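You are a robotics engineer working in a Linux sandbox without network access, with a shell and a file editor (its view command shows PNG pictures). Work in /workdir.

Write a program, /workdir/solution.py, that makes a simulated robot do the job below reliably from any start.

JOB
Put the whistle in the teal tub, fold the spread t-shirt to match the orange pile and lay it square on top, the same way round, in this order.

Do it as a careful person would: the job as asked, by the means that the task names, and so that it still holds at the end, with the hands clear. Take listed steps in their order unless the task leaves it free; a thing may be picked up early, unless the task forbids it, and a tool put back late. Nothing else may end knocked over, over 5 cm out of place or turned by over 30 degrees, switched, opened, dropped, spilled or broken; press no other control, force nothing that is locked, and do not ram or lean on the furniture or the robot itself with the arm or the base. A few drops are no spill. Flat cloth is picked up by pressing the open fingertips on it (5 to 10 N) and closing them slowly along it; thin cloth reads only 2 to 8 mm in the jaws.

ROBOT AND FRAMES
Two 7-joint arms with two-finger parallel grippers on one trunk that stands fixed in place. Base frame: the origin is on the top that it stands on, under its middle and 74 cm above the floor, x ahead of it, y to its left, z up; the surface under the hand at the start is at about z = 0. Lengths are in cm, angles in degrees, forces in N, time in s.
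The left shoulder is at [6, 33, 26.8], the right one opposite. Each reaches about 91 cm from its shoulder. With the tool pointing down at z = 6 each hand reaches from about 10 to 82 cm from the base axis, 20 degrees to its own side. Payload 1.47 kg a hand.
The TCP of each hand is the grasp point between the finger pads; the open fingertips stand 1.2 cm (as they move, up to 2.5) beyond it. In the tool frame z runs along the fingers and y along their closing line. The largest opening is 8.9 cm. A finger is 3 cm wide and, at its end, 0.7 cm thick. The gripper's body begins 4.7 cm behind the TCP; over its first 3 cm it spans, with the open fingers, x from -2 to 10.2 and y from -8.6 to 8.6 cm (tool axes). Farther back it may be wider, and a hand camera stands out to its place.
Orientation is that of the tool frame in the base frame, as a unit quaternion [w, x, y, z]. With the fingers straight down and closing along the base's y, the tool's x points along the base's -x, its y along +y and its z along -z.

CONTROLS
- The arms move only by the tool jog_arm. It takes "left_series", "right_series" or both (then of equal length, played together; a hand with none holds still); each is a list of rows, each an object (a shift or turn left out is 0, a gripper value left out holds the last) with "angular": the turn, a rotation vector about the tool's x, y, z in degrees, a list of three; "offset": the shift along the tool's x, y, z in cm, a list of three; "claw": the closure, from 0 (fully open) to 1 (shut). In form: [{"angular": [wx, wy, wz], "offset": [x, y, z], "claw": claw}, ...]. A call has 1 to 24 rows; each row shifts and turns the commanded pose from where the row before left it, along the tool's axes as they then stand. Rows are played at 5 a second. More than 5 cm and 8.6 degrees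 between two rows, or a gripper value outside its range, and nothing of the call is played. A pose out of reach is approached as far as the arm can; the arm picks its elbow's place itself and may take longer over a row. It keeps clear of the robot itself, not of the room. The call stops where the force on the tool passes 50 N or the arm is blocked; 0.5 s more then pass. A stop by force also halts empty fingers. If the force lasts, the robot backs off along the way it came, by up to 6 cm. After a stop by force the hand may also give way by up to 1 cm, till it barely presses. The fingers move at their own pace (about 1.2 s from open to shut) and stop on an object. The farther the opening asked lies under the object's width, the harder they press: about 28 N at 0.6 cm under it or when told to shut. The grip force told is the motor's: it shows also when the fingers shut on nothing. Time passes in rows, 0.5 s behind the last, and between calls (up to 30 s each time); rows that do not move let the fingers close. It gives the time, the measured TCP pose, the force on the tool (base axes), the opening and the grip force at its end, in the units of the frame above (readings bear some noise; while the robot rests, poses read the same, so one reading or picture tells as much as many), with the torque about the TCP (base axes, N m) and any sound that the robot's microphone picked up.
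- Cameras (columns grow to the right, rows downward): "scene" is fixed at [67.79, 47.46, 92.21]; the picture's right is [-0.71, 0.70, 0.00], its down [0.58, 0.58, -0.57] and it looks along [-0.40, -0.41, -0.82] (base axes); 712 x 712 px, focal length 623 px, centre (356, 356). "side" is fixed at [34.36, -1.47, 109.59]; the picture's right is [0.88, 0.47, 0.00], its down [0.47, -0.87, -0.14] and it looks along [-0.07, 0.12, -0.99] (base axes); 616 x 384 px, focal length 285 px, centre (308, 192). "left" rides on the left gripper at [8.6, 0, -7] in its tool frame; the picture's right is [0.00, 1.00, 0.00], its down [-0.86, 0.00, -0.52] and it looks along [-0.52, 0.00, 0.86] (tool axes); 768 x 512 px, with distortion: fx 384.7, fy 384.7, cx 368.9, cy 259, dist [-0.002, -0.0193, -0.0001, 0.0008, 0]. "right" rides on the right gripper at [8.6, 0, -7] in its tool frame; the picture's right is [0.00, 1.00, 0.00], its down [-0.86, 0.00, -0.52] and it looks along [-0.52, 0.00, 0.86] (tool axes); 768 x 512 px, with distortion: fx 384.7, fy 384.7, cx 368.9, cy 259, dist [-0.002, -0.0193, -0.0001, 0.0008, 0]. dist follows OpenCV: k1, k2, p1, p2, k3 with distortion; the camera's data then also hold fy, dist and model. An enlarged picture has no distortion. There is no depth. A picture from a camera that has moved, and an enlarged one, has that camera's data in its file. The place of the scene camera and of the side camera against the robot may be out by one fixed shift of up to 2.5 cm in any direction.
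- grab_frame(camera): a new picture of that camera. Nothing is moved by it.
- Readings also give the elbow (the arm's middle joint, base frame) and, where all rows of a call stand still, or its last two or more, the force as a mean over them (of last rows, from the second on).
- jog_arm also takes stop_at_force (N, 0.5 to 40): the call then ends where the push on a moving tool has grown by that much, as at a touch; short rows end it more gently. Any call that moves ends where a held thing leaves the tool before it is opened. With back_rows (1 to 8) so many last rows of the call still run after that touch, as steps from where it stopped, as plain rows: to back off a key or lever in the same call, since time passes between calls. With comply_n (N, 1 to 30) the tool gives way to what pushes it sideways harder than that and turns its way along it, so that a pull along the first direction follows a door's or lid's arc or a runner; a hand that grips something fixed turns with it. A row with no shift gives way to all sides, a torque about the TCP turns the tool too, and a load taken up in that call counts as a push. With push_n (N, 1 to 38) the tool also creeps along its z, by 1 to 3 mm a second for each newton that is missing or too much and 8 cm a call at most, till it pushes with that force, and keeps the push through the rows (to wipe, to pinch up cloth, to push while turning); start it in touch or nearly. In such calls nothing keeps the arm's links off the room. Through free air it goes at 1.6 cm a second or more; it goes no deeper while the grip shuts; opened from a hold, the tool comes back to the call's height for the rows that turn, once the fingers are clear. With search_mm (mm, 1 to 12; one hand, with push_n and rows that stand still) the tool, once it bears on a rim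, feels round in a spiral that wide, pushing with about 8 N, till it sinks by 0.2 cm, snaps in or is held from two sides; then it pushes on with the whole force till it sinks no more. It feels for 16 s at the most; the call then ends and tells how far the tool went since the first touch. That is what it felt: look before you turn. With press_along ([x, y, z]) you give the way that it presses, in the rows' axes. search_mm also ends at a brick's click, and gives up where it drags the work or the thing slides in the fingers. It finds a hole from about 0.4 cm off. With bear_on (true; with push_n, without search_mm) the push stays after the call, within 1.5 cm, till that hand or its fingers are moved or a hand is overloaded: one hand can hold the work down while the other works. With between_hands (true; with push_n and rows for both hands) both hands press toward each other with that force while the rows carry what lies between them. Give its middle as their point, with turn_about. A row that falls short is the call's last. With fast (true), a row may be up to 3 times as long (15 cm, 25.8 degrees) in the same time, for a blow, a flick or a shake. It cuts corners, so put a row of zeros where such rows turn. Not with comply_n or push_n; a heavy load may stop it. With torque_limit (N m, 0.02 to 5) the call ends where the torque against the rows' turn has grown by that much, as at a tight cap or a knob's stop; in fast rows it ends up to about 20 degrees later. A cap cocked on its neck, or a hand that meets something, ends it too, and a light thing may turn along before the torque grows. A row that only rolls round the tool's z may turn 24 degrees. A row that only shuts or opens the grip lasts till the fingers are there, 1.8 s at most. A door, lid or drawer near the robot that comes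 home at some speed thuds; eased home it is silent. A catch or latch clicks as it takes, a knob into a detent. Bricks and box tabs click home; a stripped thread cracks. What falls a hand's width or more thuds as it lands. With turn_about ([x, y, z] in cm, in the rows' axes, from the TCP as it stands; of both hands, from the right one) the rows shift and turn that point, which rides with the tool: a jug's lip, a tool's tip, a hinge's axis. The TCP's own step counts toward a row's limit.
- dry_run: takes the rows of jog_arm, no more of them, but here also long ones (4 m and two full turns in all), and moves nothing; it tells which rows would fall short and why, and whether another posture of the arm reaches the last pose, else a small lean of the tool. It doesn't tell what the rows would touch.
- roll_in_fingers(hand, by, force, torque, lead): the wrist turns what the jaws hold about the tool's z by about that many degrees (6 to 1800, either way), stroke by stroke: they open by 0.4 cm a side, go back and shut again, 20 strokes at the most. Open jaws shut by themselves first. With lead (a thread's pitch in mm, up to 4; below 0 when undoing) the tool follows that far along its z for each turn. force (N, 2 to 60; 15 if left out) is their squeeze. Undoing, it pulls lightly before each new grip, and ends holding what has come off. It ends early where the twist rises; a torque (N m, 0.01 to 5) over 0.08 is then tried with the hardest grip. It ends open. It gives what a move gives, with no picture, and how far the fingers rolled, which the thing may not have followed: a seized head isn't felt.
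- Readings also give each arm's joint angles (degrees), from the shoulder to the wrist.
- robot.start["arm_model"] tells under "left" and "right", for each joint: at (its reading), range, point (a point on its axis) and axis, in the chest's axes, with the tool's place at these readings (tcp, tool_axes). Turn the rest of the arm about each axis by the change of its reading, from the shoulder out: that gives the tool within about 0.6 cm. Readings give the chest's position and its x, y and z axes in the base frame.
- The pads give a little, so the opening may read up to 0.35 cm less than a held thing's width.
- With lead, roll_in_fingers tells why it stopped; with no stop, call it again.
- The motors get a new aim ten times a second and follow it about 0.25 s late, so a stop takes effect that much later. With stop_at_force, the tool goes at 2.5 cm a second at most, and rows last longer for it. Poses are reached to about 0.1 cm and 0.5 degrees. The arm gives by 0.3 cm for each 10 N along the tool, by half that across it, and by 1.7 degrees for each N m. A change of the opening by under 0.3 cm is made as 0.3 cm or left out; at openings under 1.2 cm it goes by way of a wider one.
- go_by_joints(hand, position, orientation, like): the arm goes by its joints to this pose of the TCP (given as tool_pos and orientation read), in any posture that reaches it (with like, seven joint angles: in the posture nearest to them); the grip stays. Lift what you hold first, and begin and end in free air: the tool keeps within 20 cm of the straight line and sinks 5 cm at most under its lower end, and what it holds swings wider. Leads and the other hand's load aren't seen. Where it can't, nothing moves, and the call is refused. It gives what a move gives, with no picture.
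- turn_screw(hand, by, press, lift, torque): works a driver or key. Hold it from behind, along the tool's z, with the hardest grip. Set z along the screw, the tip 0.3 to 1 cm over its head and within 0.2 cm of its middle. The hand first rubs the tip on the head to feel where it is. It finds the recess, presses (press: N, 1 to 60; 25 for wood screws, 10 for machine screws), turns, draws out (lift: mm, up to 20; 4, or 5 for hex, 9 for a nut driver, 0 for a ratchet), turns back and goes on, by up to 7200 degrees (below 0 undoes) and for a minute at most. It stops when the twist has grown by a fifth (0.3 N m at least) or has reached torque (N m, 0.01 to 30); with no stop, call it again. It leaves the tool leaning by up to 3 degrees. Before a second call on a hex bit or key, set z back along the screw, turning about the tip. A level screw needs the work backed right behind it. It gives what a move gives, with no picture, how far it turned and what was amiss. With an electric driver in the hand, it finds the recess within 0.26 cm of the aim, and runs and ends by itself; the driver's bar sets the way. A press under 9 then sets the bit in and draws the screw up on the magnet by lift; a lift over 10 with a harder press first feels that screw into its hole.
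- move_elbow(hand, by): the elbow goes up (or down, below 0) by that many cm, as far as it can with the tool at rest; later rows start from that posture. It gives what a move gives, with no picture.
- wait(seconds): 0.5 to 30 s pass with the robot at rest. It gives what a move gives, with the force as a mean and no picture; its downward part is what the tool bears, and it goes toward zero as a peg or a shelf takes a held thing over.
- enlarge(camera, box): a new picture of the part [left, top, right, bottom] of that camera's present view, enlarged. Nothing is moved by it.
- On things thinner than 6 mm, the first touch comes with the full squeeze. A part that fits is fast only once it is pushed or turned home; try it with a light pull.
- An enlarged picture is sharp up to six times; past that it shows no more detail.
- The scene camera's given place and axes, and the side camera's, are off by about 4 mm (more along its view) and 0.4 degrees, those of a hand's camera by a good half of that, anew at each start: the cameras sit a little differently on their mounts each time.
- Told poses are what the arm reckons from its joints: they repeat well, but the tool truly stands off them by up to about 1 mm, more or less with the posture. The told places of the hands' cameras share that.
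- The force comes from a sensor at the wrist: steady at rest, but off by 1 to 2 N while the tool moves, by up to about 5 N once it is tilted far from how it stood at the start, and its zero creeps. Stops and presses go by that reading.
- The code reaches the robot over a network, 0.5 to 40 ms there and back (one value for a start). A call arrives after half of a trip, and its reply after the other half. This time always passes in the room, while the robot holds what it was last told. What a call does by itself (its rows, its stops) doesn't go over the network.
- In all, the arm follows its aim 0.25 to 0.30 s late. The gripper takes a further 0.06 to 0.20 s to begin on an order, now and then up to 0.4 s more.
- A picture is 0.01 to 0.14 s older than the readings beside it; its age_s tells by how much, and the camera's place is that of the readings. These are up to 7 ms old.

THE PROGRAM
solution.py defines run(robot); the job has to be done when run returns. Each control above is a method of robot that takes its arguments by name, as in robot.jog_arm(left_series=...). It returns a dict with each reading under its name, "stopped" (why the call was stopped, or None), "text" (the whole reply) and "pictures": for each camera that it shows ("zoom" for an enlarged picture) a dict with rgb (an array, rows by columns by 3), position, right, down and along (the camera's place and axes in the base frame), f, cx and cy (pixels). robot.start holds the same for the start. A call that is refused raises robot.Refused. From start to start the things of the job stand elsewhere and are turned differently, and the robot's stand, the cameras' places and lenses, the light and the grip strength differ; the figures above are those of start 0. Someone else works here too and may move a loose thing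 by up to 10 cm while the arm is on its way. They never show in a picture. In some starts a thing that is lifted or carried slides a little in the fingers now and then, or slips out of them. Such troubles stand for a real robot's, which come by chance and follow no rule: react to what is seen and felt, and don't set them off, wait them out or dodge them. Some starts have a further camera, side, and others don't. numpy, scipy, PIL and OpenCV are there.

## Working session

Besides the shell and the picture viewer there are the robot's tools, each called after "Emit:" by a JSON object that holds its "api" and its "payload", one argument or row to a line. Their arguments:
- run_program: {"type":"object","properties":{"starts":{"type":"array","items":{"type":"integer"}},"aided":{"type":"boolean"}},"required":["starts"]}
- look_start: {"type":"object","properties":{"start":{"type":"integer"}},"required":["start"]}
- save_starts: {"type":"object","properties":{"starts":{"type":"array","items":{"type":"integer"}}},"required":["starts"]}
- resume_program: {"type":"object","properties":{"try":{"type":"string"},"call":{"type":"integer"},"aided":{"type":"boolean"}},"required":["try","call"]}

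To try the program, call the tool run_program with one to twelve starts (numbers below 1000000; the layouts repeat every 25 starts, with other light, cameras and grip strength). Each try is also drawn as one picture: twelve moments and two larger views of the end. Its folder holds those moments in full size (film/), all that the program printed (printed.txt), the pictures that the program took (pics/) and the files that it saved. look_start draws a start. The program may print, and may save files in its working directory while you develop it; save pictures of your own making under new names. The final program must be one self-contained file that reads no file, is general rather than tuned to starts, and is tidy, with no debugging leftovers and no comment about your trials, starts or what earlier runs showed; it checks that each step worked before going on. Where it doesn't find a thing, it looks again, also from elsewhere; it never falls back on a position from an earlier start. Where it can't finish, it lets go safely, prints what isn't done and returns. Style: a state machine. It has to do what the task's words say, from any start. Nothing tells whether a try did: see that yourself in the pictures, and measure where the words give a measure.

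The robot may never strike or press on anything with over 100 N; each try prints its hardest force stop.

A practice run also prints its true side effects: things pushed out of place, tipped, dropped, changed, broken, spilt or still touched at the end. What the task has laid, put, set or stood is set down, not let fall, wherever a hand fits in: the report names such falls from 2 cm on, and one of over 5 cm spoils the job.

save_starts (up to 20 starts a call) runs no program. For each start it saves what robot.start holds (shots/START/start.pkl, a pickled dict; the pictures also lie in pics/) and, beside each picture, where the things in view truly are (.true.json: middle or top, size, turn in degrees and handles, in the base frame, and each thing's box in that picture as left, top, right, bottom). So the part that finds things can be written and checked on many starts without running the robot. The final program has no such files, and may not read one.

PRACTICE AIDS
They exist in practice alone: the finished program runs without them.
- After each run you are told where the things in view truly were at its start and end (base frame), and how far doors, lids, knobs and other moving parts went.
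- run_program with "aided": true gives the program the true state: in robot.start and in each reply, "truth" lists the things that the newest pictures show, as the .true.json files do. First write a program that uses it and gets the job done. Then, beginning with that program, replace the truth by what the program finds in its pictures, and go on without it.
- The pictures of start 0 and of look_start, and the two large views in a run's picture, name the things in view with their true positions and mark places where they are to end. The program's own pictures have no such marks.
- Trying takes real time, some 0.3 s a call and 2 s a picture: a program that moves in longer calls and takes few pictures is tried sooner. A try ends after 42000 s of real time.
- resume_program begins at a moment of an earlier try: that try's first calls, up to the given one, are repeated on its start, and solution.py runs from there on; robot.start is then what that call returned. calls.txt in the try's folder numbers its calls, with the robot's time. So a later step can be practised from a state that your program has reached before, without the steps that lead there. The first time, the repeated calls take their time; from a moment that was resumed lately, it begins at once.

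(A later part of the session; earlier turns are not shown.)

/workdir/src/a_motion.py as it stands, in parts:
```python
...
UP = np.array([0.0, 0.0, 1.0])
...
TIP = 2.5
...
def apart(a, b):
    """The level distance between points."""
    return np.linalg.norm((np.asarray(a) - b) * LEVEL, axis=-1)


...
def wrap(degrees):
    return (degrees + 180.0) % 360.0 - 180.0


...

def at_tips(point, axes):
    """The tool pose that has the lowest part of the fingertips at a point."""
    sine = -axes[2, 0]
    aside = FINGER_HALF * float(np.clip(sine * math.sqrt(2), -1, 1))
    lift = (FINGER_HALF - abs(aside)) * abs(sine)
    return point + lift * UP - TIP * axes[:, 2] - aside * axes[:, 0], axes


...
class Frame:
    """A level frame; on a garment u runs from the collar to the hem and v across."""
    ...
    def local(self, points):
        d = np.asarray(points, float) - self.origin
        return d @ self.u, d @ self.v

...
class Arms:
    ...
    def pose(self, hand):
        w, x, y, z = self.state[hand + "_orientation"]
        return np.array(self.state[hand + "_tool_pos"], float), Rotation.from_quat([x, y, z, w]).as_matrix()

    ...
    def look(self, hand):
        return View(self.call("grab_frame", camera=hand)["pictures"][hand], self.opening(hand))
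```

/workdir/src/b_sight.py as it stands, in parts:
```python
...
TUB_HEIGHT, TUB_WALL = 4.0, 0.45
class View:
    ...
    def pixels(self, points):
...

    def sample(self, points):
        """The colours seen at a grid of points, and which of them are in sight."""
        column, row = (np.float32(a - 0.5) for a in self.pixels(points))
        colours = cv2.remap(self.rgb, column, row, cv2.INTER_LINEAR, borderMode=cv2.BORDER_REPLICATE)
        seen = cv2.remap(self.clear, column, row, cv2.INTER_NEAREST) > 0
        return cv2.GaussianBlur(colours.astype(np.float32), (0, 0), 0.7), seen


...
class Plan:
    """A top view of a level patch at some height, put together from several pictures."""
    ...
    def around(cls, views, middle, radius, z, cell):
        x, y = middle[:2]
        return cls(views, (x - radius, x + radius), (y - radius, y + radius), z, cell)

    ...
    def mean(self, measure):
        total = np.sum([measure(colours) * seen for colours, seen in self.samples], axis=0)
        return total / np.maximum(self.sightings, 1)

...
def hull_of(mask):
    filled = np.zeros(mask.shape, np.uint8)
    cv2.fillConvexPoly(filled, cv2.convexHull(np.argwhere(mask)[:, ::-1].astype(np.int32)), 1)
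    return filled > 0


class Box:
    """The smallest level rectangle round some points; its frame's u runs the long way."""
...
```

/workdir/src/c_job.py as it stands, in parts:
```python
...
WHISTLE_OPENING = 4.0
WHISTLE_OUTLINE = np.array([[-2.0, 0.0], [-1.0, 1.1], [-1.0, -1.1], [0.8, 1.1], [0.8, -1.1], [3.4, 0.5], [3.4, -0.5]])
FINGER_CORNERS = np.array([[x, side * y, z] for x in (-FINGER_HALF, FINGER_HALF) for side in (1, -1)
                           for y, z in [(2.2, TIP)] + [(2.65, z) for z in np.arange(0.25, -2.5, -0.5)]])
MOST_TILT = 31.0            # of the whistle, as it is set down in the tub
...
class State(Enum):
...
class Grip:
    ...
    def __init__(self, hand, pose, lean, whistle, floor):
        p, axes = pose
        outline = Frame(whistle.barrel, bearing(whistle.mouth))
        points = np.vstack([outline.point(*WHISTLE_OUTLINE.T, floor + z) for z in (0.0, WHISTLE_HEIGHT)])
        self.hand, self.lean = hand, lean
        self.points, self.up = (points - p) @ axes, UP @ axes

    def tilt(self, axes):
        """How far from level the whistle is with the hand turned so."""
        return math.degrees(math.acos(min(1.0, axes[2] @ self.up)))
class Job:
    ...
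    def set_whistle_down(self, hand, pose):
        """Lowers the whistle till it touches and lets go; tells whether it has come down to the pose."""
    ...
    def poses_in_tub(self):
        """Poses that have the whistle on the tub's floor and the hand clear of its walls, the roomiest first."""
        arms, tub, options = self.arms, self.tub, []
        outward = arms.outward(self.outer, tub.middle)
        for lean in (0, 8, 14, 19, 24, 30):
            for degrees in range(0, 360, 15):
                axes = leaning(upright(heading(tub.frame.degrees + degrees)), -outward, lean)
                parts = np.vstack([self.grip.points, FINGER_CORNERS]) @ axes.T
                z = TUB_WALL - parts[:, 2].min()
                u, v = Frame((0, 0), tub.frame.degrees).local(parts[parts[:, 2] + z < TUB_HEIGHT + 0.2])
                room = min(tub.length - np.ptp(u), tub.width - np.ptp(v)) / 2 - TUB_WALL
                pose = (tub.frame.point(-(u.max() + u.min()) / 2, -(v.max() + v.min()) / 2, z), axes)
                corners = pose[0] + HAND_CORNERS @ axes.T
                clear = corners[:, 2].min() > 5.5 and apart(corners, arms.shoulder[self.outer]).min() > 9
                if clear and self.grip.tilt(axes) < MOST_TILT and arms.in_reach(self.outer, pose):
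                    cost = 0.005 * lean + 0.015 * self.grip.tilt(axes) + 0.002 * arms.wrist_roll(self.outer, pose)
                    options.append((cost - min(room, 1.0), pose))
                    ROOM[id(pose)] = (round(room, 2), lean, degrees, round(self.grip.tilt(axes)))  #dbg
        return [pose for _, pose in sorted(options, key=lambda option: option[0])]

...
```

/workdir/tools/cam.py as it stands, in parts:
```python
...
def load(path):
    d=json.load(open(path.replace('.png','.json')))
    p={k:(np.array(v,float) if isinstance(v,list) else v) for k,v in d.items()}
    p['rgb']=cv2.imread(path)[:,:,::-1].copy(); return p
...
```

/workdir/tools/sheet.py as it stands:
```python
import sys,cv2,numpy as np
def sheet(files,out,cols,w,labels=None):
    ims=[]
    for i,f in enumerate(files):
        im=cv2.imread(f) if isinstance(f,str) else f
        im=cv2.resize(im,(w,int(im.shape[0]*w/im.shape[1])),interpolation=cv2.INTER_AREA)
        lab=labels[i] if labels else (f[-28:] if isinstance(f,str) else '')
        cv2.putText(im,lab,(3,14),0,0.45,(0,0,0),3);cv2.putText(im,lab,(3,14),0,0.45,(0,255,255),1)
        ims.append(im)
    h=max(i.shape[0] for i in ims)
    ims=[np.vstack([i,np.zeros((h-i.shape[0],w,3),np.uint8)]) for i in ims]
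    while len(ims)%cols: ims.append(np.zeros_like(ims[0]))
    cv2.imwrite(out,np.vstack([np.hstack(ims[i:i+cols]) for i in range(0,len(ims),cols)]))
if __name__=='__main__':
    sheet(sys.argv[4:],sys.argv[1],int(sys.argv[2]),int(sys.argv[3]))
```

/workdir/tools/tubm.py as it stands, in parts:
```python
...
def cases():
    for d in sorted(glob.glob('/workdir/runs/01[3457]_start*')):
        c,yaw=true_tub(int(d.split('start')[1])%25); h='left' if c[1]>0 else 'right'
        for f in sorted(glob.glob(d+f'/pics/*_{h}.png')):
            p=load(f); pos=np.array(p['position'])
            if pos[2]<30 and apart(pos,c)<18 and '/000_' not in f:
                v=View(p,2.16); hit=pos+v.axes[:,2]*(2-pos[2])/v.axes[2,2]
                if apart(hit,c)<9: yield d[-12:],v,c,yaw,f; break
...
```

```bash
cd /workdir && sed -n 320,640p src/c_job.py; cat src/z_dbg.py
```

```text
                break
        else:
            raise Trouble("the hand cannot get into the tub")
        view, expected = arms.look(hand), self.tub
        self.tub = measure_tub(view, expected.middle) or locate_tub([view]) or expected
        note("tub", self.tub.middle, self.tub.frame.degrees, self.tub.length, self.tub.width)  #dbg
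        near = [p for p in self.poses_in_tub() if np.trace(p[1].T @ pose[1]) > 2.85]
        if apart(self.tub.middle, expected.middle) > 2.5 or not near or not self.set_whistle_down(hand, near[0]):
            return State.PUT_IN_TUB
        self.released_in_tub = True
        return State.CHECK_TUB

    def check_tub(self):
        for rise in (0, 10):
            self.arms.move({self.outer: [backed(self.arms.pose(self.outer), rise + 2)]})
            view = self.arms.look(self.outer)
            tub = measure_tub(view, self.tub.middle)
            if tub: note("black in tub", black_area_in(view, tub))  #dbg
            self.whistle_in_tub = bool(tub) and black_area_in(view, tub) > 1.5
            if self.whistle_in_tub:
                self.tub = tub
                return State.MEASURE_SHIRT
        return State.FIND_WHISTLE

    # ---- the shirt

    def fold_line(self):
        """How far from the shirt's middle line its sides are folded."""
        return self.pile.width / 2 - FOLD_INSET

    def fold_ends(self):
        """Where along a fold line the hands pinch, the nearer place first."""
        ends = (self.shirt.shoulder(self.fold_line()) + END_INSET, self.shirt.length - END_INSET)
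        return ends if self.frame.u[0] > 0 else ends[::-1]

    def measure_shirt(self):
        return self.from_each_spot(self.measure_folds if self.folded else self.measure_spread)

    def measure_spread(self, views):
        self.look_at_cloth(views)
        self.shirt = Shirt(self.table, self.cloth)
        self.frame = self.shirt.frame
        note("shirt", self.frame.origin, self.frame.degrees, self.shirt.length, self.shirt.half_body, self.shirt.half_span)  #dbg
        if self.frame.u @ self.pile.frame.u < 0.5:
            raise NotSeen("the t-shirt lies turned too far from the pile")
        if len(self.tub_places) < 2 and self.cloth_at_tub() is not None:
            return State.FREE_TUB
        too_near = self.frame.point(self.fold_ends()[0], 0)[0] < NEAREST_PINCH
        return State.SLIDE_SHIRT if too_near else State.FOLD_SIDE

    def measure_folds(self, views):
        """Finds the shirt's middle line again and checks that the folded edges lie where they should."""
        self.look_at_cloth(views)
        points, frame = self.table.points[self.cloth], self.frame
        for _ in range(2):
            outline = Outline(points, frame)
            hem = outline.bottom()
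            top = hem - self.shirt.length
            if len(self.folded) == 1:
                side = self.folded[0]
                line = line_fit(*outline.side(-side, hem - 25, hem - 2)) + [side * self.shirt.half_body, 0]
            else:
                line = outline.middle_line(top + 6, hem - 2)
            frame = frame.along(top, *line)
        outline = Outline(points, frame)
        edges = [outline.half_width(side, 6, self.shirt.length - 2) for side in self.folded]
        note("folded", frame.origin, frame.degrees, "top", outline.top(), [outline.side(s, 4, self.shirt.length - 1)[1][::12].round(1).tolist() for s in self.folded])  #dbg
        if max(abs(edge - self.fold_line()) for edge in edges) > 3:
            raise NotSeen("a side of the t-shirt has not folded under")
        self.frame, self.strip_half = frame, np.mean(edges)
        return State.FOLD_SIDE if len(self.folded) == 1 else State.PINCH_STRIP

    def lies_as_seen(self, hand):
        """Whether the cloth below a hand still lies where it was measured."""
        colours, seen = self.arms.look(hand).sample(self.table.points)
        below = seen & (apart(self.table.points, self.arms.pose(hand)[0]) < 14)
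        bare = below & ~ndimage.binary_dilation(self.cloth, iterations=6) & (orangeness(colours) > 0.15)
        bare &= ~self.pile.covers(self.table.points, 5.0)
        rim = below & ndimage.binary_erosion(self.cloth, iterations=6)
        rim &= ~ndimage.binary_erosion(self.cloth, iterations=14)
        wrong = self.table.area(bare) + self.table.area(rim & (orangeness(colours) < 0.08))
        note("  lies as seen", hand, self.table.area(below), self.table.area(bare), wrong)  #dbg
        return wrong < 25

    def cloth_at_tub(self):
        """Where the spread shirt touches the tub, if it does."""
        points = self.table.points[self.cloth]
        touching = points[self.tub.holds(points, TUB_GAP)]
        return touching.mean(0) * LEVEL if len(touching) else None

    def free_tub(self):
        """Holds the sleeve and eases the tub off it, so that the cloth cannot drag the tub along."""
        arms, table, tub, contact = self.arms, self.table, self.tub, self.cloth_at_tub()
        away = max((tub.frame.u, tub.frame.v, -tub.frame.u, -tub.frame.v), key=lambda d: d @ (tub.middle - contact))
        firm = table.points[ndimage.distance_transform_edt(self.cloth) * table.cell > 2.0]
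        spot = firm[np.argmin(apart(firm, contact - 3.5 * away))] * LEVEL
        outward = arms.outward(self.inner, spot)
        hold = at_tips(spot + 0.2 * UP, leaning(upright(outward), outward, 25))
        poses = self.poses_in_tub()
        if not poses:
            raise Trouble("the hand cannot get into the tub")
        axes = poses[0][1]
        to_wall = (tub.length if abs(away @ tub.frame.u) > 0.5 else tub.width) / 2 - TUB_WALL
        to_wall -= FINGER_HALF * abs(axes[:, 0] @ away) + 0.7 * abs(axes[:, 1] @ away)
        hook = at_tips(tub.middle + (to_wall - 1.0) * away + (TUB_HEIGHT - 1.3) * UP, axes)
        note("free", contact, away, spot, to_wall)  #dbg
        if not arms.travel_all({self.outer: hovering(hook), self.inner: hovering(hold)}):
            raise Trouble("the hands cannot get to the sleeve that touches the tub")
        held = arms.pinch({self.inner: hold}, SIDE_OPENING)
        rest = shifted(arms.pose(self.inner), 0.5 * UP)
        if held and arms.move({self.inner: [rest]}) and arms.move({self.outer: [hook]}, step=1.5, stop_at_force=5):
            self.tub_places.append(tub.middle)
            slack = arms.force(self.inner)
            draw = np.clip(TUB_LEEWAY - apart(tub.middle, self.tub_places[0]), 0.0, TUB_DRAW)
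            arms.move({self.outer: [shifted(hook, (1.0 + draw) * away)]}, step=0.4, stop_at_force=15)
            for tug in np.arange(0.7, 5.0, 0.7):
                log(arms, "drawn")  #dbg
                if not 2.0 < (arms.force(self.inner) - slack) @ away < 20.0:
                    break
                arms.move({self.inner: [shifted(rest, -tug * away)]})
            arms.move({self.outer: [shifted(arms.pose(self.outer), -away)], self.inner: [rest]}, step=1.0)
        arms.jaws([self.inner], SIDE_OPENING)
        arms.move({self.outer: [hovering(arms.pose(self.outer))], self.inner: [hovering(hold)]})
        return State.CHECK_TUB

    def slide_shirt(self):
        """Presses on the far end and draws the shirt away from the robot's stand."""
        arms = self.arms
        ahead = self.frame.u * math.copysign(1, self.frame.u[0])
        far_end = self.frame.point(self.fold_ends()[1], 0, 0.2) - 2 * ahead
        poses = {h: at_tips(far_end + 10 * SIDE[h] * np.cross(UP, ahead), upright(ahead)) for h in HANDS}
        shift = vec(NEAREST_PINCH + 3 - self.frame.point(self.fold_ends()[0], 0)[0], 0)
        arms.move({h: [shifted(poses[h], 12 * UP), shifted(poses[h], 3 * UP)] for h in HANDS}, opening=1.5)
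        if arms.press(poses, 1.5, 5.0):
            arms.move({h: [shifted(arms.pose(h), shift)] for h in HANDS}, step=1.5)
        arms.rise(HANDS, 16)
        return State.MEASURE_SHIRT

    def fold_stations(self, side, far, target, lean):
        """Where the hands go for a side fold: down to the pinch, through the swing, and away."""
        ahead = math.copysign(1, self.frame.u[0])

        def station(place, v, z, stretch=0.0):
            poses = {}
            for h in HANDS:
                to_hem = ahead if h == far else -ahead
                tips = place.point(self.fold_ends()[h == far] + to_hem * stretch, side * (v + to_hem * FOLD_TAPER), z)
                poses[h] = at_tips(tips, leaning(upright(ahead * place.u), ahead * place.u, lean * (h == far)))
            return poses
        bite = self.fold_line() - SIDE_OPENING / 2
        lift = self.shirt.half_span - bite - SIDE_OPENING + SIDE_LIFT[len(self.folded)]
        end = bite + SIDE_PULL[len(self.folded)]
        approach = [station(self.frame, self.fold_line(), z) for z in (14, 3, 0.2)]
        swing = [station(self.frame, bite - 1.5, 3, 0.2), station(target, end - lift + 1, lift, 0.2),
                 station(target, end - 1, 1.8, 0.2), station(target, end, 1.3, 0.2)]
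        return approach, swing, [station(target, end + 0.7, z) for z in (4, 14)]

    def fold_side(self):
        """Lifts one fold line till the side hangs free, then lays the body out again over it."""
        arms, frame = self.arms, self.frame
        off_centre = frame.point(self.shirt.length / 2, 0)[1]
        side = -self.folded[0] if self.folded else -math.copysign(1, off_centre * frame.v[1])
        draw = 0.0 if self.folded else np.clip(abs(off_centre), *FIRST_DRAW)
        target = Frame(frame.point(0, side * draw), frame.degrees)
        far = "left" if side * frame.v[1] > 0 else "right"
        for lean in (0, 8, 16, 24, 32):
            approach, swing, away = self.fold_stations(side, far, target, lean)
            if all(arms.in_reach(far, station[far]) for station in approach + swing):
                break
        else:
            raise Trouble("the t-shirt is out of reach")
        note("fold lean", lean)  #dbg
        if not arms.move_together(approach[:1], opening=SIDE_OPENING) or not self.lies_as_seen(far):
            return State.MEASURE_SHIRT
        arms.move_together(approach[1:2])
        if not arms.pinch(approach[2], SIDE_OPENING, -side * frame.v * (SIDE_OPENING / 2 - 0.2)):
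            arms.jaws(HANDS, SIDE_OPENING)
            return State.MEASURE_SHIRT
        log(arms, "side pinch")  #dbg
        if not arms.move_together(swing, step=3.0):
            arms.move_together(swing[2:], step=3.0)
        log(arms, "side laid")  #dbg
        arms.jaws(HANDS, 2.0)
        arms.move_together(away)
        self.frame = target
        self.folded.append(side)
        return State.MEASURE_SHIRT

    def across(self, frame):
        """The way across a garment from the inner hand to the outer one."""
        return frame.v * math.copysign(1, SIDE[self.outer] * frame.v[1])

    def strip_station(self, frame, u, z, tilt=INNER_TILTS[0], stretch=0.3):
        """Both hands across a garment; the inner one leans, to clear the other and to reach farther."""
        across = self.across(frame)
        aside = (self.strip_half - STRIP_INSET + stretch / 2) * across
        inner_axes = turn(UP, -SIDE[self.outer] * tilt[1]) @ leaning(upright(across), across, tilt[0])
        return {self.outer: at_tips(frame.point(u, 0, z) + aside, upright(across)),
                self.inner: at_tips(frame.point(u, 0, z) - aside, inner_axes)}

    def doubled_length(self):
        return self.shirt.length / 2 + 0.7

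    def pinch_strip(self):
        arms, u = self.arms, self.doubled_length()
        above = self.strip_station(self.frame, u, 14, stretch=0)
        if not arms.travel_all(above):
            raise Trouble("the hands cannot get above the t-shirt")
        arms.jaws(HANDS, STRIP_OPENING)
        if not self.lies_as_seen(self.outer):
            return State.MEASURE_SHIRT
        arms.move_together([self.strip_station(self.frame, u, 4, stretch=0)])
        if not arms.pinch(self.strip_station(self.frame, u, 0.4, stretch=0), STRIP_OPENING):
            arms.jaws(HANDS, STRIP_OPENING)
            return State.MEASURE_SHIRT
        log(arms, "strip pinch")  #dbg
        return State.LIFT_STRIP

    def check_hold(self):
        if not self.arms.hold_cloth(HANDS):
            raise Trouble("the t-shirt has slipped from the fingers")

    def lift_strip(self):
        arms, u = self.arms, self.doubled_length()
        hang = u - STRIP_OPENING / 2
        way_up = ((u - 1, 3), (u - 10, hang + 2), (u - 10, self.pile.top + hang + 4))
        arms.move_together([self.strip_station(self.frame, *place) for place in way_up], step=3.0)
        self.check_hold()
        return State.CARRY_STRIP

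    def laying_path(self, place, tilts):
        """The doubled shirt hangs before the pile, sinks till its ends land and is laid out toward the far edge."""
        top, hang = self.pile.top, self.doubled_length() - STRIP_OPENING / 2
        end = self.pile.length - STRIP_OPENING / 2 + 0.45
        landing = Frame(place.point(0, 0.25 * self.folded[0]) + LANDING_ASIDE * self.across(place), place.degrees)
        return [self.strip_station(landing, end - hang - LANDING_LEAD, top + hang + 4, tilts[0]),
                self.strip_station(landing, end - 11.5, top + 13, np.mean(tilts, axis=0)),
                self.strip_station(place, end - 1, top + 2.2, tilts[1]),
                self.strip_station(place, end, top + 1.8, tilts[1])]

    def plan_laying(self):
        """A path that both hands reach, ending short; the outer hand draws the rest, which smooths the cloth."""
        arms, pile = self.arms, self.pile
        across = self.across(pile.frame)
        origin = pile.frame.origin + GOAL_ASIDE * across
        goal = self.laying_path(Frame(origin, pile.frame.degrees), INNER_TILTS[:2])[-1][self.outer]
        draw = unit((goal[0] - GOAL_ASIDE * across - pile.middle) * LEVEL)
        for short in np.arange(LAST_DRAW, 30, 0.25):
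            for tilts in product(INNER_TILTS, repeat=2):
                path = self.laying_path(Frame(origin - short * draw, pile.frame.degrees), tilts)
                poses = [station[self.inner] for station in path]
                if all(arms.in_reach(self.inner, pose) and arms.passes_other_arm(self.inner, pose) for pose in poses):
                    note("laying", short, tilts, draw)  #dbg
                    bow = DRAW_BOW * (short - LAST_DRAW) * across
                    return path, [shifted(goal, bow - 0.5 * short * draw), goal]
        raise Trouble("the pile is out of reach")

    def carry_strip(self):
        arms = self.arms
        self.laying = self.plan_laying()
        arrived = arms.move_together(self.laying[0][:1], step=3.5)
        shots(arms, "over")  #dbg
        self.check_hold()
        moved = self.pile.follow(arms.look(self.outer))
        return State.LAY_ON_PILE if arrived and not moved else State.CARRY_STRIP

    def lay_on_pile(self):
        arms = self.arms
        path, draw = self.laying
        arms.move_together(path[1:], step=2.5)
        log(arms, "laid"); shots(arms, "laid")  #dbg
        self.leave_cloth(self.inner)
        arms.move({self.outer: draw}, step=1.2)
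        self.leave_cloth(self.outer)
        return State.CHECK_STACK

    def leave_cloth(self, hand):
        """Opens the jaws and draws the hand off, away from the other arm where that one bars the straight way."""
        arms = self.arms
        arms.jaws([hand], 2.2)
        pose = arms.pose(hand)
        away = arms.outward(OTHER[hand], pose[0])
        for aside in (0, 1, 2.5, 4):
            path = [shifted(backed(pose, 3), UP + aside * away), shifted(backed(pose, 10), 5 * UP + 3 * aside * away)]
            if arms.could_move(hand, *path):
                break
        arms.move({hand: path})

    def check_stack(self):
        if not self.park(self.inner):
            raise Trouble("the hand cannot get clear of the pile")
        stack = self.measure_pile(self.pile.middle, self.pile.frame.u)
        final_shots(self, stack)  #dbg
        u, v = self.pile.frame.local(stack.outline)
        overhang = max(-u.min(), u.max() - self.pile.length, np.abs(v).max() - self.pile.width / 2)
        note("stack", stack.height - self.pile.height, -u.min(), u.max() - self.pile.length, v.min() + self.pile.width / 2, v.max() - self.pile.width / 2)  #dbg
        if stack.height < self.pile.height + 0.3 or overhang > SQUARE_WITHIN:
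            raise Trouble("the t-shirt has not come to lie square")
        self.shirt_on_pile = True
        return State.DONE


def run(robot):
    setup(robot)  #dbg
    Job(robot).run()


def note(*a):
    with open("log.txt", "a") as f:
        print(*[round(float(x), 2) if isinstance(x, (float, np.floating)) else x.round(2).tolist() if isinstance(x, np.ndarray) else x for x in a], file=f)
def truth(r, name):
    t = r.get("truth") or []
    if isinstance(t, dict): t = t.get("things")
    return [x for x in t if x["name"] == name and "centre" in x]
def layout_of(point):
    W={0:(51.2,-26.1),1:(28.8,-39.4),2:(22.9,-32.4),3:(49.8,-34.1),4:(41.5,-20.2),5:(47.3,-29.2),6:(40.4,-38.8),7:(39.6,-29.3),8:(33,-37.2),9:(31.8,-31.1),10:(41.6,-30.4),11:(39,-24.7),12:(19.2,-30.1),13:(36.5,-38.6),14:(30.9,-31.8),15:(55.1,-31.3),16:(37.8,27.3),17:(43.6,-24.4),18:(32.4,-18.5),19:(48.3,-39.6),20:(37.7,-31.5),21:(47.5,-23.7),22:(21.5,-28.8),23:(26.8,-28.4),24:(11.9,-18.5)}
    return min(W, key=lambda k: math.dist(W[k], point[:2]))
def log(g, tag, hands=HANDS):
    r = g.state
    note(f"[{g.n}] {tag} t={r['t']} real={time.time()-g.t0:.0f}", " | ".join(f"{h[0]} {np.round(r[h+'_tool_pos'],1).tolist()} F{r[h+'_force']} w{r[h+'_gripper_width']} J{[round(a) for a in r[h+'_joint angles']]}".replace(", ", ",") for h in hands))
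def shots(g, tag, cams=("scene",)):
    for c in cams:
        r = g.call("grab_frame", camera=c); p = r["pictures"][c]
        cv2.imwrite(f"s_{g.n:03d}_{tag}_{c}.jpg", p["rgb"][:, :, ::-1])
        pickle.dump({k: v for k, v in p.items() if k != "rgb"}, open(f"s_{g.n:03d}_{tag}_{c}.pkl", "wb"))
        t = truth(r, "orange t-shirt")
        if t and c == cams[0]: note("   truth", tag, str({k: t[0][k] for k in ("own_corners", "neck", "top_z")}).replace(", ", ","))
def save_plan(plan, name, mask=None):
    im = np.zeros(plan.seen.shape + (3,), np.float32)
    for c, s in plan.samples[::-1]: im[s] = c[s]
    im = im.astype(np.uint8)[:, :, ::-1].copy()
    if mask is not None: im[mask & ~ndimage.binary_erosion(mask)] = (255, 0, 0)
    cv2.imwrite(name, im)
def setup(robot):
    L=None
def final_shots(job, stack):
    g=job.arms; P=job.pile; h=job.outer
    pickle.dump(dict(origin=P.frame.origin,deg=P.frame.degrees,length=P.length,width=P.width,top=P.top,stack=stack.height),open("pile.pkl","wb"))
    if not LOOKS: return
    g.jaws([h],0); shots(g,"top",(h,))
    across=P.frame.v*math.copysign(1,SIDE[h]*P.frame.v[1])
    for tag,d,dist,z in (("a",across,27,17),("b",-across,27,17)):
        c=P.middle+5*UP; cam=P.middle-d*dist+z*UP
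        pitch=math.degrees(math.atan2(dist,z-5))
        A=leaning(upright(-d),d,pitch-31+12)
        if g.travel(h,(cam-A@CAMERA,A)): shots(g,tag,(h,))
def flat(o):
    if isinstance(o,(Frame,Pile,Shirt,Box,Grip)): return {"__c":type(o).__name__,**{k:flat(v) for k,v in o.__dict__.items()}}
    return o
def unflat(o):
    if isinstance(o,dict) and "__c" in o:
        x=object.__new__(globals()[o["__c"]]); x.__dict__.update({k:unflat(v) for k,v in o.items() if k!="__c"}); return x
    return o
def keep(job,state):
    if VAR and job.whistle is not None:
        L=layout_of(job.whistle.barrel); v=VAR.get(L,{}); note("layout",L,v); globals().update(v); globals()["VAR"]={}
    if state.name in("MEASURE_SHIRT","PINCH_STRIP","CARRY_STRIP","LAY_ON_PILE","CHECK_STACK"):
        d={k:flat(getattr(job,k)) for k in("released_in_tub","whistle_in_tub","tub_places","grip","outer","inner","pile","tub","shirt","frame","strip_half","folded","laying")}
        pickle.dump((state.name,d,job.arms.shoulder),open(f"job_{job.arms.n:03d}_{state.name}.pkl","wb"))
def restore(job,state):
    if not RESUME: return state
    import base64
    name,d,sh=pickle.loads(base64.b64decode(RESUME)); job.__dict__.update({k:unflat(v) for k,v in d.items()}); job.arms.shoulder=sh
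    return State[RESUME_AT or name]
def zoom(g,hand,point):
    v=g.look(hand); c,r=v.pixels(np.array(point,float)); c=float(np.clip(c,100,668)); r=float(np.clip(r,70,440))
    z=g.call("enlarge",camera=hand,box=[int(c-96),int(r-64),int(c+96),int(r+64)])["pictures"]["zoom"]
    cv2.imwrite(f"z_{g.n:03d}.jpg",z["rgb"][:,:,::-1])
ROOM={}
```

```bash
cd /workdir && cat tools/tubm.py; cat tools/judge.py; cat tools/tubtest.py; ls runs | tail -40; ls runs/017_start606 runs/017_start606/pics | head -60
```

```text
import sys,glob,json
__name__='t'
exec(open('/workdir/tools/otest.py').read().split("if __name__")[0])
def true_tub(L):
    for c in ('scene','side','left','right'):
        f=f'/workdir/shots/{L}/pics/000_{c}.true.json'
        if os.path.exists(f):
            d=json.load(open(f))
            for x in (d['things'] if isinstance(d,dict) else d):
                if x['name']=='teal tub': return vec(*x.get('centre',x.get('top'))[:2]),x['yaw']
def cases():
    for d in sorted(glob.glob('/workdir/runs/01[3457]_start*')):
        c,yaw=true_tub(int(d.split('start')[1])%25); h='left' if c[1]>0 else 'right'
        for f in sorted(glob.glob(d+f'/pics/*_{h}.png')):
            p=load(f); pos=np.array(p['position'])
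            if pos[2]<30 and apart(pos,c)<18 and '/000_' not in f:
                v=View(p,2.16); hit=pos+v.axes[:,2]*(2-pos[2])/v.axes[2,2]
                if apart(hit,c)<9: yield d[-12:],v,c,yaw,f; break
if len(sys.argv)>1:
    for n,v,c,yaw,f in cases():
        t=measure_tub(v,c); e=Frame(c,yaw).local(t.middle)
        print(n[:3]+n[-3:],*np.round([e[0],e[1],t.length,t.width,wrap(2*(t.frame.degrees-yaw))/2],1),end=' | ')
"""judge.py RUN start... : top view (true pile rectangle, +-2.5) and two side views for each try"""
import sys,glob,pickle,json,cv2,numpy as np
sys.path.insert(0,'/workdir/tools')
from cam import load,loadj,project
run=sys.argv[1]; cols=[]
for s in sys.argv[2:]:
    d=glob.glob(f'/workdir/runs/{run}_*start{s}')[0] if not s.startswith('/') else s
    L=int(d.split('start')[-1].split('_')[0])%25
    t=[]
    for c in('scene','left','right'):
        a=json.load(open(f'/workdir/shots/{L}/pics/000_{c}.true.json')); t+=a['things'] if isinstance(a,dict) else a
    P=max([x for x in t if x['name']=='folded orange t-shirt' and 'centre' in x],key=lambda x:x['centre'][2])
    y=np.radians(P['yaw']-90); u=np.array([np.cos(y),np.sin(y),0]); v=np.array([-u[1],u[0],0]); c=np.array([*P['centre'][:2],0])
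    f=glob.glob(d+'/s_*_top_*.jpg')
    if f: p=loadj(f[0])
    else: p=load([x for x in sorted(glob.glob(d+'/pics/*.png')) if 'scene' not in x and 'side' not in x][-1])
    R=1/8.; g=np.arange(-16.5,16.5,R)
    X=c+g[:,None,None]*u+g[None,:,None]*v+[0,0,5.3]
    a,b=project(p,X); im=cv2.remap(p['rgb'],(a-.5).astype('f4'),(b-.5).astype('f4'),cv2.INTER_CUBIC)[:,:,::-1].copy()
    for m,col in((0,(255,255,0)),(2.5,(0,255,0))):
        q=lambda x:int(round((x+16.5)/R))
        for k in range(q(-10.75-m),q(10.75+m),5): im[q(-12.2-m),k]=col; im[q(12.2+m),k]=col
        for k in range(q(-12.2-m),q(12.2+m),5): im[k,q(-10.75-m)]=col; im[k,q(10.75+m)]=col
    cv2.putText(im,s[-12:],(2,12),0,.45,(255,0,0),1); col=[im]
    for tag in 'ab':
        f=glob.glob(d+f'/s_*_{tag}_*.jpg')
        if f:
            p=loadj(f[0]); sg=1 if (p['position']-c)@v>0 else -1
            e=unit=(c+[0,0,4]-p['position']); e/=np.linalg.norm(e); w=np.cross(u,e); w*=np.sign(w[2]); h=np.arange(8,-6.5,-R)
            X=c+[0,0,4]+h[:,None,None]*w*1.3-[0,0,3]+g[None,:,None]*u*1.4
            a,b=project(p,X); col.append(cv2.remap(p['rgb'],(a-.5).astype('f4'),(b-.5).astype('f4'),cv2.INTER_AREA)[:,:,::-1])
        else: col.append(np.zeros((116,264,3),np.uint8))
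    cols.append(np.vstack(col))
rows=[np.hstack(cols[i:i+6]+[np.zeros_like(cols[0])]*(0 if len(cols)<=6 else 6-len(cols[i:i+6]))) for i in range(0,len(cols),6)]
cv2.imwrite('/workdir/view/j.png',np.vstack(rows))
import sys,json,pickle,os
os.chdir('/tmp')
exec(open('/workdir/solution.py').read())
class P: 
    def floor_at(s,p): return 0.0
class W: pass
for L in range(25):
    class R: start=pickle.load(open(f'/workdir/shots/{L}/start.pkl','rb'))
    d=json.load(open(f'/workdir/shots/{L}/pics/000_scene.true.json')); t=d['things'] if isinstance(d,dict) else d
    if os.path.exists(f'/workdir/shots/{L}/pics/000_side.true.json'):
        d=json.load(open(f'/workdir/shots/{L}/pics/000_side.true.json')); t=t+(d['things'] if isinstance(d,dict) else d)
    for c in ('left','right'):
        d=json.load(open(f'/workdir/shots/{L}/pics/000_{c}.true.json')); t=t+(d['things'] if isinstance(d,dict) else d)
    w=[x for x in t if x['name']=='whistle']; tb=[x for x in t if x['name']=='teal tub' and 'centre' in x]
    if not w or not tb: print(L,'missing',bool(w),bool(tb)); continue
    w,tb=w[0],tb[0]
    j=Job(R); j.pile=P(); j.outer,j.inner=HANDS if tb['centre'][1]>0 else HANDS[::-1]
    F=Frame(tb['centre'],tb['yaw']); j.tub=Box(np.array([F.point(a*6.05,b*3.8) for a in(1,-1) for b in(1,-1)]))
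    out=[]
    for case in ('true','relay'):
        x=W(); x.by_cloth=False
        if case=='true': x.mouth=heading(w['yaw']+180); x.barrel=vec(*w['centre'][:2])-1.2*x.mouth
        else: x.barrel=vec(32,21*SIDE[j.outer]); x.mouth=j.arms.outward(j.outer,x.barrel)
        j.whistle=x; ways=j.ways_to_grasp(j.outer)
        if not ways: out.append('inner'); continue
        j.grip=Grip(j.outer,j.grasp_pose(x,*ways[0]),ways[0][1],x,0.0); ps=j.poses_in_tub()
        out.append((ways[0],len(ps),ROOM[id(ps[0])] if ps else None))
    print(L,'r',round(float(apart(j.tub.middle,j.arms.shoulder[j.outer])),1),'rel',round(wrap(2*(tb['yaw']-bearing(j.arms.outward(j.outer,j.tub.middle))))/2),*out)
013_start311
013_start312
013_start316
014_start401
014_start406
014_start409
014_start412
014_start413
014_start414
014_start416
014_start418
014_start419
014_start421
014_start423
014_start424
015_start500
015_start501
015_start503
015_start505
015_start507
015_start508
015_start510
015_start513
015_start515
015_start516
015_start520
015_start522
016_start501
017_start602
017_start604
017_start606
017_start609
017_start611
017_start612
017_start614
017_start617
017_start618
017_start619
017_start621
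017_start624
runs/017_start606:
calls.txt
film
film.png
pics
printed.txt
solution.py

runs/017_start606/pics:
000_left.json
000_left.png
000_right.json
000_right.png
000_scene.json
000_scene.png
000_side.json
000_side.png
005_left.json
005_left.png
006_right.json
006_right.png
008_left.json
008_left.png
011_left.json
011_left.png
013_left.json
013_left.png
014_right.json
014_right.png
020_right.json
020_right.png
037_left.json
037_left.png
038_right.json
038_right.png
044_left.json
044_left.png
048_left.json
048_left.png
057_left.json
057_left.png
066_left.json
066_left.png
076_left.json
076_left.png
085_left.json
085_left.png
094_left.json
094_left.png
104_left.json
104_left.png
113_left.json
113_left.png
122_left.json
122_left.png
131_left.json
131_left.png
140_left.json
140_left.png
```

```bash
cd /workdir && cat runs/017_start606/printed.txt | head -30; sed -n 36,70p runs/017_start606/calls.txt | cut -c1-200; python3 tools/sheet.py view/a.png 3 510 runs/017_start606/pics/{020_right,044_left,048_left,057_left,066_left,140_left}.png; grep -h -A12 '"teal tub"' shots/6/pics/000_scene.true.json | head -40; python3 - <<'E'
import json
d=json.load(open('/workdir/shots/6/pics/000_scene.true.json'))
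for x in (d['things'] if isinstance(d,dict) else d):
    if x['name'] in('whistle','teal tub'): print(x)
E
```

```text
Stopped in PUT_IN_TUB: PUT_IN_TUB does not succeed.
Not done: the whistle is not in the tub.
Not done: the t-shirt does not lie folded on the pile.
36 53.2 s grab_frame
37 54.7 s go_by_joints
38 54.7 s dry_run
39 55.5 s jog_arm
40 55.5 s grab_frame
41 56.5 s jog_arm
42 59.0 s jog_arm
43 60.4 s jog_arm
44 62.4 s jog_arm
45 66.6 s go_by_joints
46 66.6 s dry_run
47 66.6 s grab_frame
48 67.7 s jog_arm
49 70.0 s jog_arm
50 70.9 s jog_arm
51 71.9 s jog_arm
52 73.0 s jog_arm
53 75.3 s go_by_joints
54 75.3 s dry_run
55 75.3 s grab_frame
56 77.2 s jog_arm
57 79.5 s jog_arm
58 80.5 s jog_arm
59 81.4 s jog_arm
60 82.7 s jog_arm
61 83.5 s go_by_joints
62 83.5 s dry_run
63 83.5 s grab_frame
64 84.7 s jog_arm
65 87.0 s jog_arm
66 87.9 s jog_arm
67 88.8 s jog_arm
68 89.9 s jog_arm
69 90.8 s go_by_joints
70 90.8 s dry_run
{"time_s": 0.0, "things": [{"name": "whistle", "centre": [40.4, -38.8, 0.9], "size": [4.9, 2.2, 1.8], "yaw": -112.0, "tilt": 0, "foot_top_z": [0.0, 1.8], "box": [127, 392, 144, 414]}, {"name": "teal tub", "top": [18.1, 48.2, 0.4], "size": [11.0, 6.6], "yaw": 126.0}, {"name": "orange t-shirt", "centre": [30.1, -4.0, 0.2], "corners": [[57.3, -20.4, 0.2], [54.7, 16.0, 0.3], [15.5, 22.5, 0.3], [19.4, -32.2, 0.3]], "top_z": 0.8, "own_corners": [[57.3, -20.4, 0.2], [54.7, 16.0, 0.3], [15.5, 22.5, 0.3], [19.4, -32.2, 0.3]], "lies_open": 1.0, "neck": [7.8, -5.5, 0.2], "box": [172, 321, 437, 562]}, {"name": "folded orange t-shirt", "centre": [45.5, 45.3, 3.1], "size": [21.5, 24.4, 2.1], "yaw": 91.0, "tilt": 0, "foot_top_z": [2.1, 4.1], "box": [485, 487, 620, 655]}, {"name": "folded orange t-shirt", "centre": [44.7, 44.8, 1.0], "size": [21.5, 24.4, 2.1], "yaw":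 89.0, "tilt": 0, "foot_top_z": [-0.2, 2.2], "box": [477, 487, 588, 653]}]}
{'name': 'whistle', 'centre': [40.4, -38.8, 0.9], 'size': [4.9, 2.2, 1.8], 'yaw': -112.0, 'tilt': 0, 'foot_top_z': [0.0, 1.8], 'box': [127, 392, 144, 414]}
{'name': 'teal tub', 'top': [18.1, 48.2, 0.4], 'size': [11.0, 6.6], 'yaw': 126.0}
```

View /workdir/view/a.png

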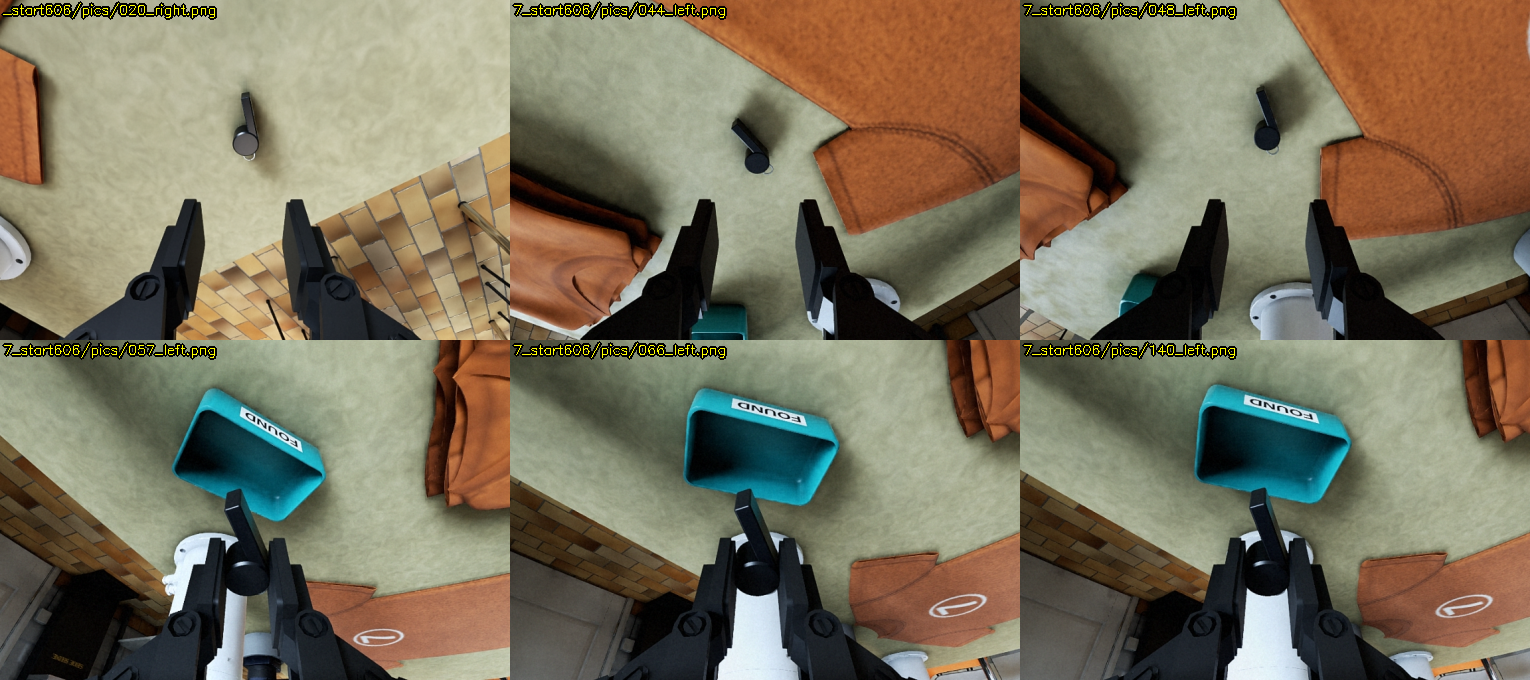

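```bash
cd /workdir && cat tools/otest.py | head -30; cat > tools/tubm2.py <<'E'
import sys
sys.argv=sys.argv[:1]
exec(open('/workdir/tools/tubm.py').read())
C=list(cases())
def mt(view, near, frac):
    covered = True
    for z in (0.0, TUB_HEIGHT):
        plan = Plan.around([view], near, 22, z, 0.1)
        s=plan.mean(tealness)
        level=np.median(s[s>0.1])
        blobs = plan.blobs(ndimage.binary_opening(s > max(0.1,frac*level), iterations=2), 20)
        if not blobs: return None,level
        covered = covered & hull_of(blobs[0])
    return Box(plan.points[covered]),level
for frac in (0,0.4,0.5,0.6,0.7):
    E=[]
    for n,v,c,yaw,f in C:
        t,l=mt(v,c,frac); e=Frame(c,yaw).local(t.middle)
        E.append([e[0],e[1],t.length,t.width,wrap(2*(t.frame.degrees-yaw))/2,l])
    E=np.array(E); print(frac,'mean',E.mean(0).round(2),'min',E.min(0).round(2),'max',E.max(0).round(2))
    print('   ',[(C[i][0][-3:],E[i].round(1).tolist()) for i in np.argsort(-np.hypot(E[:,0],E[:,1]))[:4]])
E
python3 tools/tubm2.py
```

```text
import sys,glob,pickle,os
sys.path.insert(0,'/workdir/tools'); os.chdir('/tmp')
exec(open('/workdir/solution.py').read())
from cam import load
class R:
    start=pickle.load(open('/workdir/shots/0/start.pkl','rb'))
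def note(*a): print(*[round(float(x),2) if isinstance(x,(float,np.floating)) else x.round(2).tolist() if isinstance(x,np.ndarray) else x for x in a])
def mkjob(s,run='009'):
    j=Job(R); f=sorted(glob.glob(f'/workdir/runs/{run}_start{s}/pics/*.png')); f=[x for x in f if '/000_' not in x and 'scene' not in x]
    sv=[View(load(x),0.0) for x in f[:2]]; piles=j.look_at_cloth(sv); near=j.table.middle(piles[0]); j.shirt=Shirt(j.table,j.cloth); j.frame=j.shirt.frame
    j.outer,j.inner=HANDS if near[1]>0 else HANDS[::-1]; j.pile=Pile([View(load(x),0.0) for x in f[2:4]],near,j.shirt.frame.u); j.strip_half=10.1; j.tub=locate_tub(sv)
    return j,f
if __name__=='__main__':
  for s in (1,20,21,23,9,16):
    j,f=mkjob(s); print('==',s)
    for T in (INNER_TILTS,INNER_TILTS+((65,25),),INNER_TILTS+((65,30),),INNER_TILTS+((70,30),)):
        old=INNER_TILTS; INNER_TILTS=T
        try: j.plan_laying()
        except Trouble as e: print(e)
        INNER_TILTS=old
    k=sorted(glob.glob(f'/workdir/runs/009_start{s}/s_*_over_scene.jpg'))
    calls=[x for x in sorted(glob.glob(f'/workdir/runs/009_start{s}/pics/*_{j.outer}.png'))]
    for x in calls:
        p=load(x)
        if 36<p['position'][2]<42: print(x[-14:],j.pile.follow(View(p,0.7)))
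0 mean [-0.08  0.1  12.06  7.56 -0.13  0.35] min [-0.45 -0.29 11.72  7.04 -0.97  0.28] max [ 0.26  1.42 12.5   9.72  1.04  0.4 ]
    [('606', [-0.2, 1.4, 12.0, 9.7, -0.9, 0.3]), ('306', [-0.1, 0.9, 12.1, 9.7, -0.6, 0.4]), ('413', [0.0, 0.5, 12.4, 7.4, -0.7, 0.4]), ('305', [-0.4, -0.1, 12.1, 7.7, -0.0, 0.3])]
0.4 mean [-0.08  0.09 11.98  7.46 -0.15  0.35] min [-0.45 -0.29 11.63  6.99 -0.89  0.28] max [ 0.26  1.23 12.46  9.25  1.    0.4 ]
    [('606', [-0.2, 1.2, 12.0, 9.2, -0.8, 0.3]), ('306', [-0.1, 0.7, 12.1, 9.3, -0.6, 0.4]), ('413', [0.0, 0.5, 12.3, 7.4, -0.7, 0.4]), ('305', [-0.4, -0.1, 12.0, 7.6, -0.0, 0.3])]
0.5 mean [-0.09  0.09 11.93  7.38 -0.12  0.35] min [-0.46 -0.28 11.54  6.93 -1.01  0.28] max [ 0.25  1.01 12.42  8.75  1.    0.4 ]
    [('606', [-0.2, 1.0, 12.0, 8.8, -0.8, 0.3]), ('413', [0.0, 0.5, 12.2, 7.3, -0.7, 0.4]), ('305', [-0.5, -0.1, 12.0, 7.6, -0.0, 0.3]), ('300', [-0.1, 0.4, 11.8, 7.4, -0.8, 0.3])]
0.6 mean [-0.09  0.07 11.85  7.28 -0.19  0.35] min [-0.46 -0.27 11.49  6.84 -1.05  0.28] max [ 0.24  0.85 12.38  8.32  1.    0.4 ]
    [('606', [-0.2, 0.9, 11.9, 8.3, -1.0, 0.3]), ('413', [-0.0, 0.5, 12.2, 7.2, -0.7, 0.4]), ('305', [-0.5, -0.1, 11.9, 7.5, -0.0, 0.3]), ('300', [-0.1, 0.4, 11.7, 7.3, -0.9, 0.3])]
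0.7 mean [-0.1   0.07 11.77  7.18 -0.2   0.35] min [-0.46 -0.26 11.4   6.74 -1.3   0.28] max [ 0.23  0.53 12.31  7.53  1.    0.4 ]
    [('413', [-0.0, 0.5, 12.1, 7.0, -0.7, 0.4]), ('305', [-0.5, -0.2, 11.8, 7.4, -0.0, 0.3]), ('606', [-0.2, 0.4, 11.9, 7.3, -1.3, 0.3]), ('300', [-0.1, 0.4, 11.6, 7.3, -1.0, 0.3])]
```

```bash
cd /workdir && cp -r src src_017 && python3 - <<'E'
import re
p='src/b_sight.py'; s=open(p).read()
s=s.replace('''    def sample(self, points):
        """The colours seen''','''    def hide(self, points):
        """Masks out what lies between some points, with a margin."""
        hull = cv2.convexHull(np.int32(np.column_stack(self.pixels(points))))
        cv2.fillConvexPoly(self.clear, hull, 0)
        cv2.polylines(self.clear, [hull], True, 0, 44)

    def sample(self, points):
        """The colours seen''')
open(p,'w').write(s)
p='src/c_job.py'; s=open(p).read()
s=s.replace("[[-2.0, 0.0], [-1.0, 1.1], [-1.0, -1.1], [0.8, 1.1], [0.8, -1.1], [3.4, 0.5], [3.4, -0.5]]","[[-1.8, 0.0], [-0.8, 1.1], [-0.8, -1.1], [0.8, 1.1], [0.8, -1.1], [3.8, 0.7], [3.8, -0.7]]")
s=s.replace("for y, z in [(2.2, TIP)] + [(2.65, z) for z","for y, z in [(1.85, TIP)] + [(2.3, z) for z")
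s=s.replace('''        self.points, self.up = (points - p) @ axes, UP @ axes

''','''        self.points, self.up = (points - p) @ axes, UP @ axes
        self.failed_turns = []

''')
s=s.replace('''                    options.append((cost - min(room, 1.0), pose))''','''                    cost += sum(alike(axes, failed) for failed in self.grip.failed_turns)
                    options.append((cost - min(room, 1.0), pose))''')
s=s.replace('''        view, expected = arms.look(hand), self.tub
        self.tub = measure_tub''','''        view, expected, (p, axes) = arms.look(hand), self.tub, arms.pose(hand)
        view.hide(p + self.grip.points @ axes.T)
        self.tub = measure_tub''')
s=s.replace('''        near = [p for p in self.poses_in_tub() if np.trace(p[1].T @ pose[1]) > 2.85]
        if apart(self.tub.middle, expected.middle) > 2.5 or not near or not self.set_whistle_down(hand, near[0]):
            return State.PUT_IN_TUB
''','''        near = [pose for pose in self.poses_in_tub() if alike(pose[1], axes)]
        if apart(self.tub.middle, expected.middle) > 2.5 or not near:
            return State.PUT_IN_TUB
        if not self.set_whistle_down(hand, near[0]):
            self.grip.failed_turns.append(near[0][1])
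            return State.PUT_IN_TUB
''')
open(p,'w').write(s)
p='src/a_motion.py'; s=open(p).read()
s=s.replace('''def at_tips(point, axes):''','''def alike(axes, other):
    """Whether two hands are turned within about 22 degrees of each other."""
    return np.trace(axes.T @ other) > 2.85


def at_tips(point, axes):''')
open(p,'w').write(s)
E
python3 tools/build.py dbg 'STOP_AT="MEASURE_SHIRT"' && python3 tools/tubtest.py
```

```text
1355 lines
0 r 21.5 rel 33 ((180, 15), 88, (np.float64(1.04), 8, 0, 22)) ((0, 0), 93, (np.float64(1.03), 8, 0, 8))
1 r 17.5 rel 88 ((180, 15), 46, (np.float64(1.0), 14, 0, 21)) ((0, 0), 51, (np.float64(0.77), 19, 0, 19))
2 r 15.6 rel 66 ((180, 0), 32, (np.float64(0.81), 19, 0, 19)) ((0, 0), 34, (np.float64(0.86), 19, 0, 19))
3 r 13.7 rel 83 inner ((0, 0), 14, (np.float64(0.68), 24, 0, 24))
4 r 13.8 rel 83 ((0, 0), 14, (np.float64(0.68), 24, 0, 24)) ((0, 0), 14, (np.float64(0.68), 24, 0, 24))
5 missing True False
6 missing True False
7 r 19.9 rel 59 ((180, 15), 74, (np.float64(1.04), 8, 0, 20)) ((0, 0), 75, (np.float64(0.98), 14, 0, 14))
8 r 15.4 rel 88 ((180, 15), 26, (np.float64(0.86), 19, 180, 24)) ((0, 0), 36, (np.float64(0.77), 19, 180, 19))
9 r 16.7 rel 83 ((0, 0), 41, (np.float64(0.77), 19, 0, 19)) ((0, 0), 41, (np.float64(0.77), 19, 0, 19))
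10 r 19.8 rel 73 ((20, 15), 67, (np.float64(1.07), 14, 0, 23)) ((0, 0), 73, (np.float64(0.94), 14, 0, 14))
11 r 15.4 rel 80 ((180, 0), 27, (np.float64(0.77), 19, 0, 19)) ((0, 0), 31, (np.float64(0.77), 19, 180, 19))
12 r 14.6 rel 84 ((180, 0), 16, (np.float64(0.68), 24, 0, 24)) ((0, 0), 16, (np.float64(0.68), 24, 0, 24))
13 r 16.0 rel 88 inner ((0, 0), 40, (np.float64(0.77), 19, 0, 19))
14 r 16.4 rel 47 ((180, 0), 33, (np.float64(0.95), 19, 180, 19)) ((0, 0), 39, (np.float64(0.95), 19, 0, 19))
15 r 14.9 rel -80 inner ((0, 0), 18, (np.float64(0.68), 24, 180, 24))
16 r 41.9 rel -40 ((0, 0), 116, (np.float64(1.05), 0, 180, 0)) ((0, 0), 116, (np.float64(1.05), 0, 180, 0))
17 r 15.9 rel 56 ((0, 0), 37, (np.float64(0.91), 19, 0, 19)) ((0, 0), 37, (np.float64(0.91), 19, 0, 19))
18 r 16.2 rel 52 ((180, 0), 35, (np.float64(0.87), 19, 0, 19)) ((0, 0), 37, (np.float64(0.93), 19, 0, 19))
19 r 21.8 rel 25 inner ((0, 0), 92, (np.float64(1.03), 8, 0, 8))
20 r 16.8 rel -90 ((180, 15), 36, (np.float64(0.86), 19, 0, 24)) ((0, 0), 43, (np.float64(0.78), 19, 180, 19))
21 r 18.2 rel 54 ((180, 15), 58, (np.float64(1.0), 14, 180, 13)) ((0, 0), 67, (np.float64(1.0), 14, 0, 14))
22 r 22.4 rel 56 ((180, 0), 91, (np.float64(1.0), 8, 0, 8)) ((0, 0), 92, (np.float64(1.01), 8, 0, 8))
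23 r 27.9 rel 35 ((180, 0), 115, (np.float64(1.05), 0, 0, 0)) ((0, 0), 116, (np.float64(1.05), 0, 0, 0))
24 r 22.5 rel -10 ((180, 0), 91, (np.float64(1.04), 8, 0, 8)) ((0, 0), 92, (np.float64(1.04), 8, 0, 8))
```

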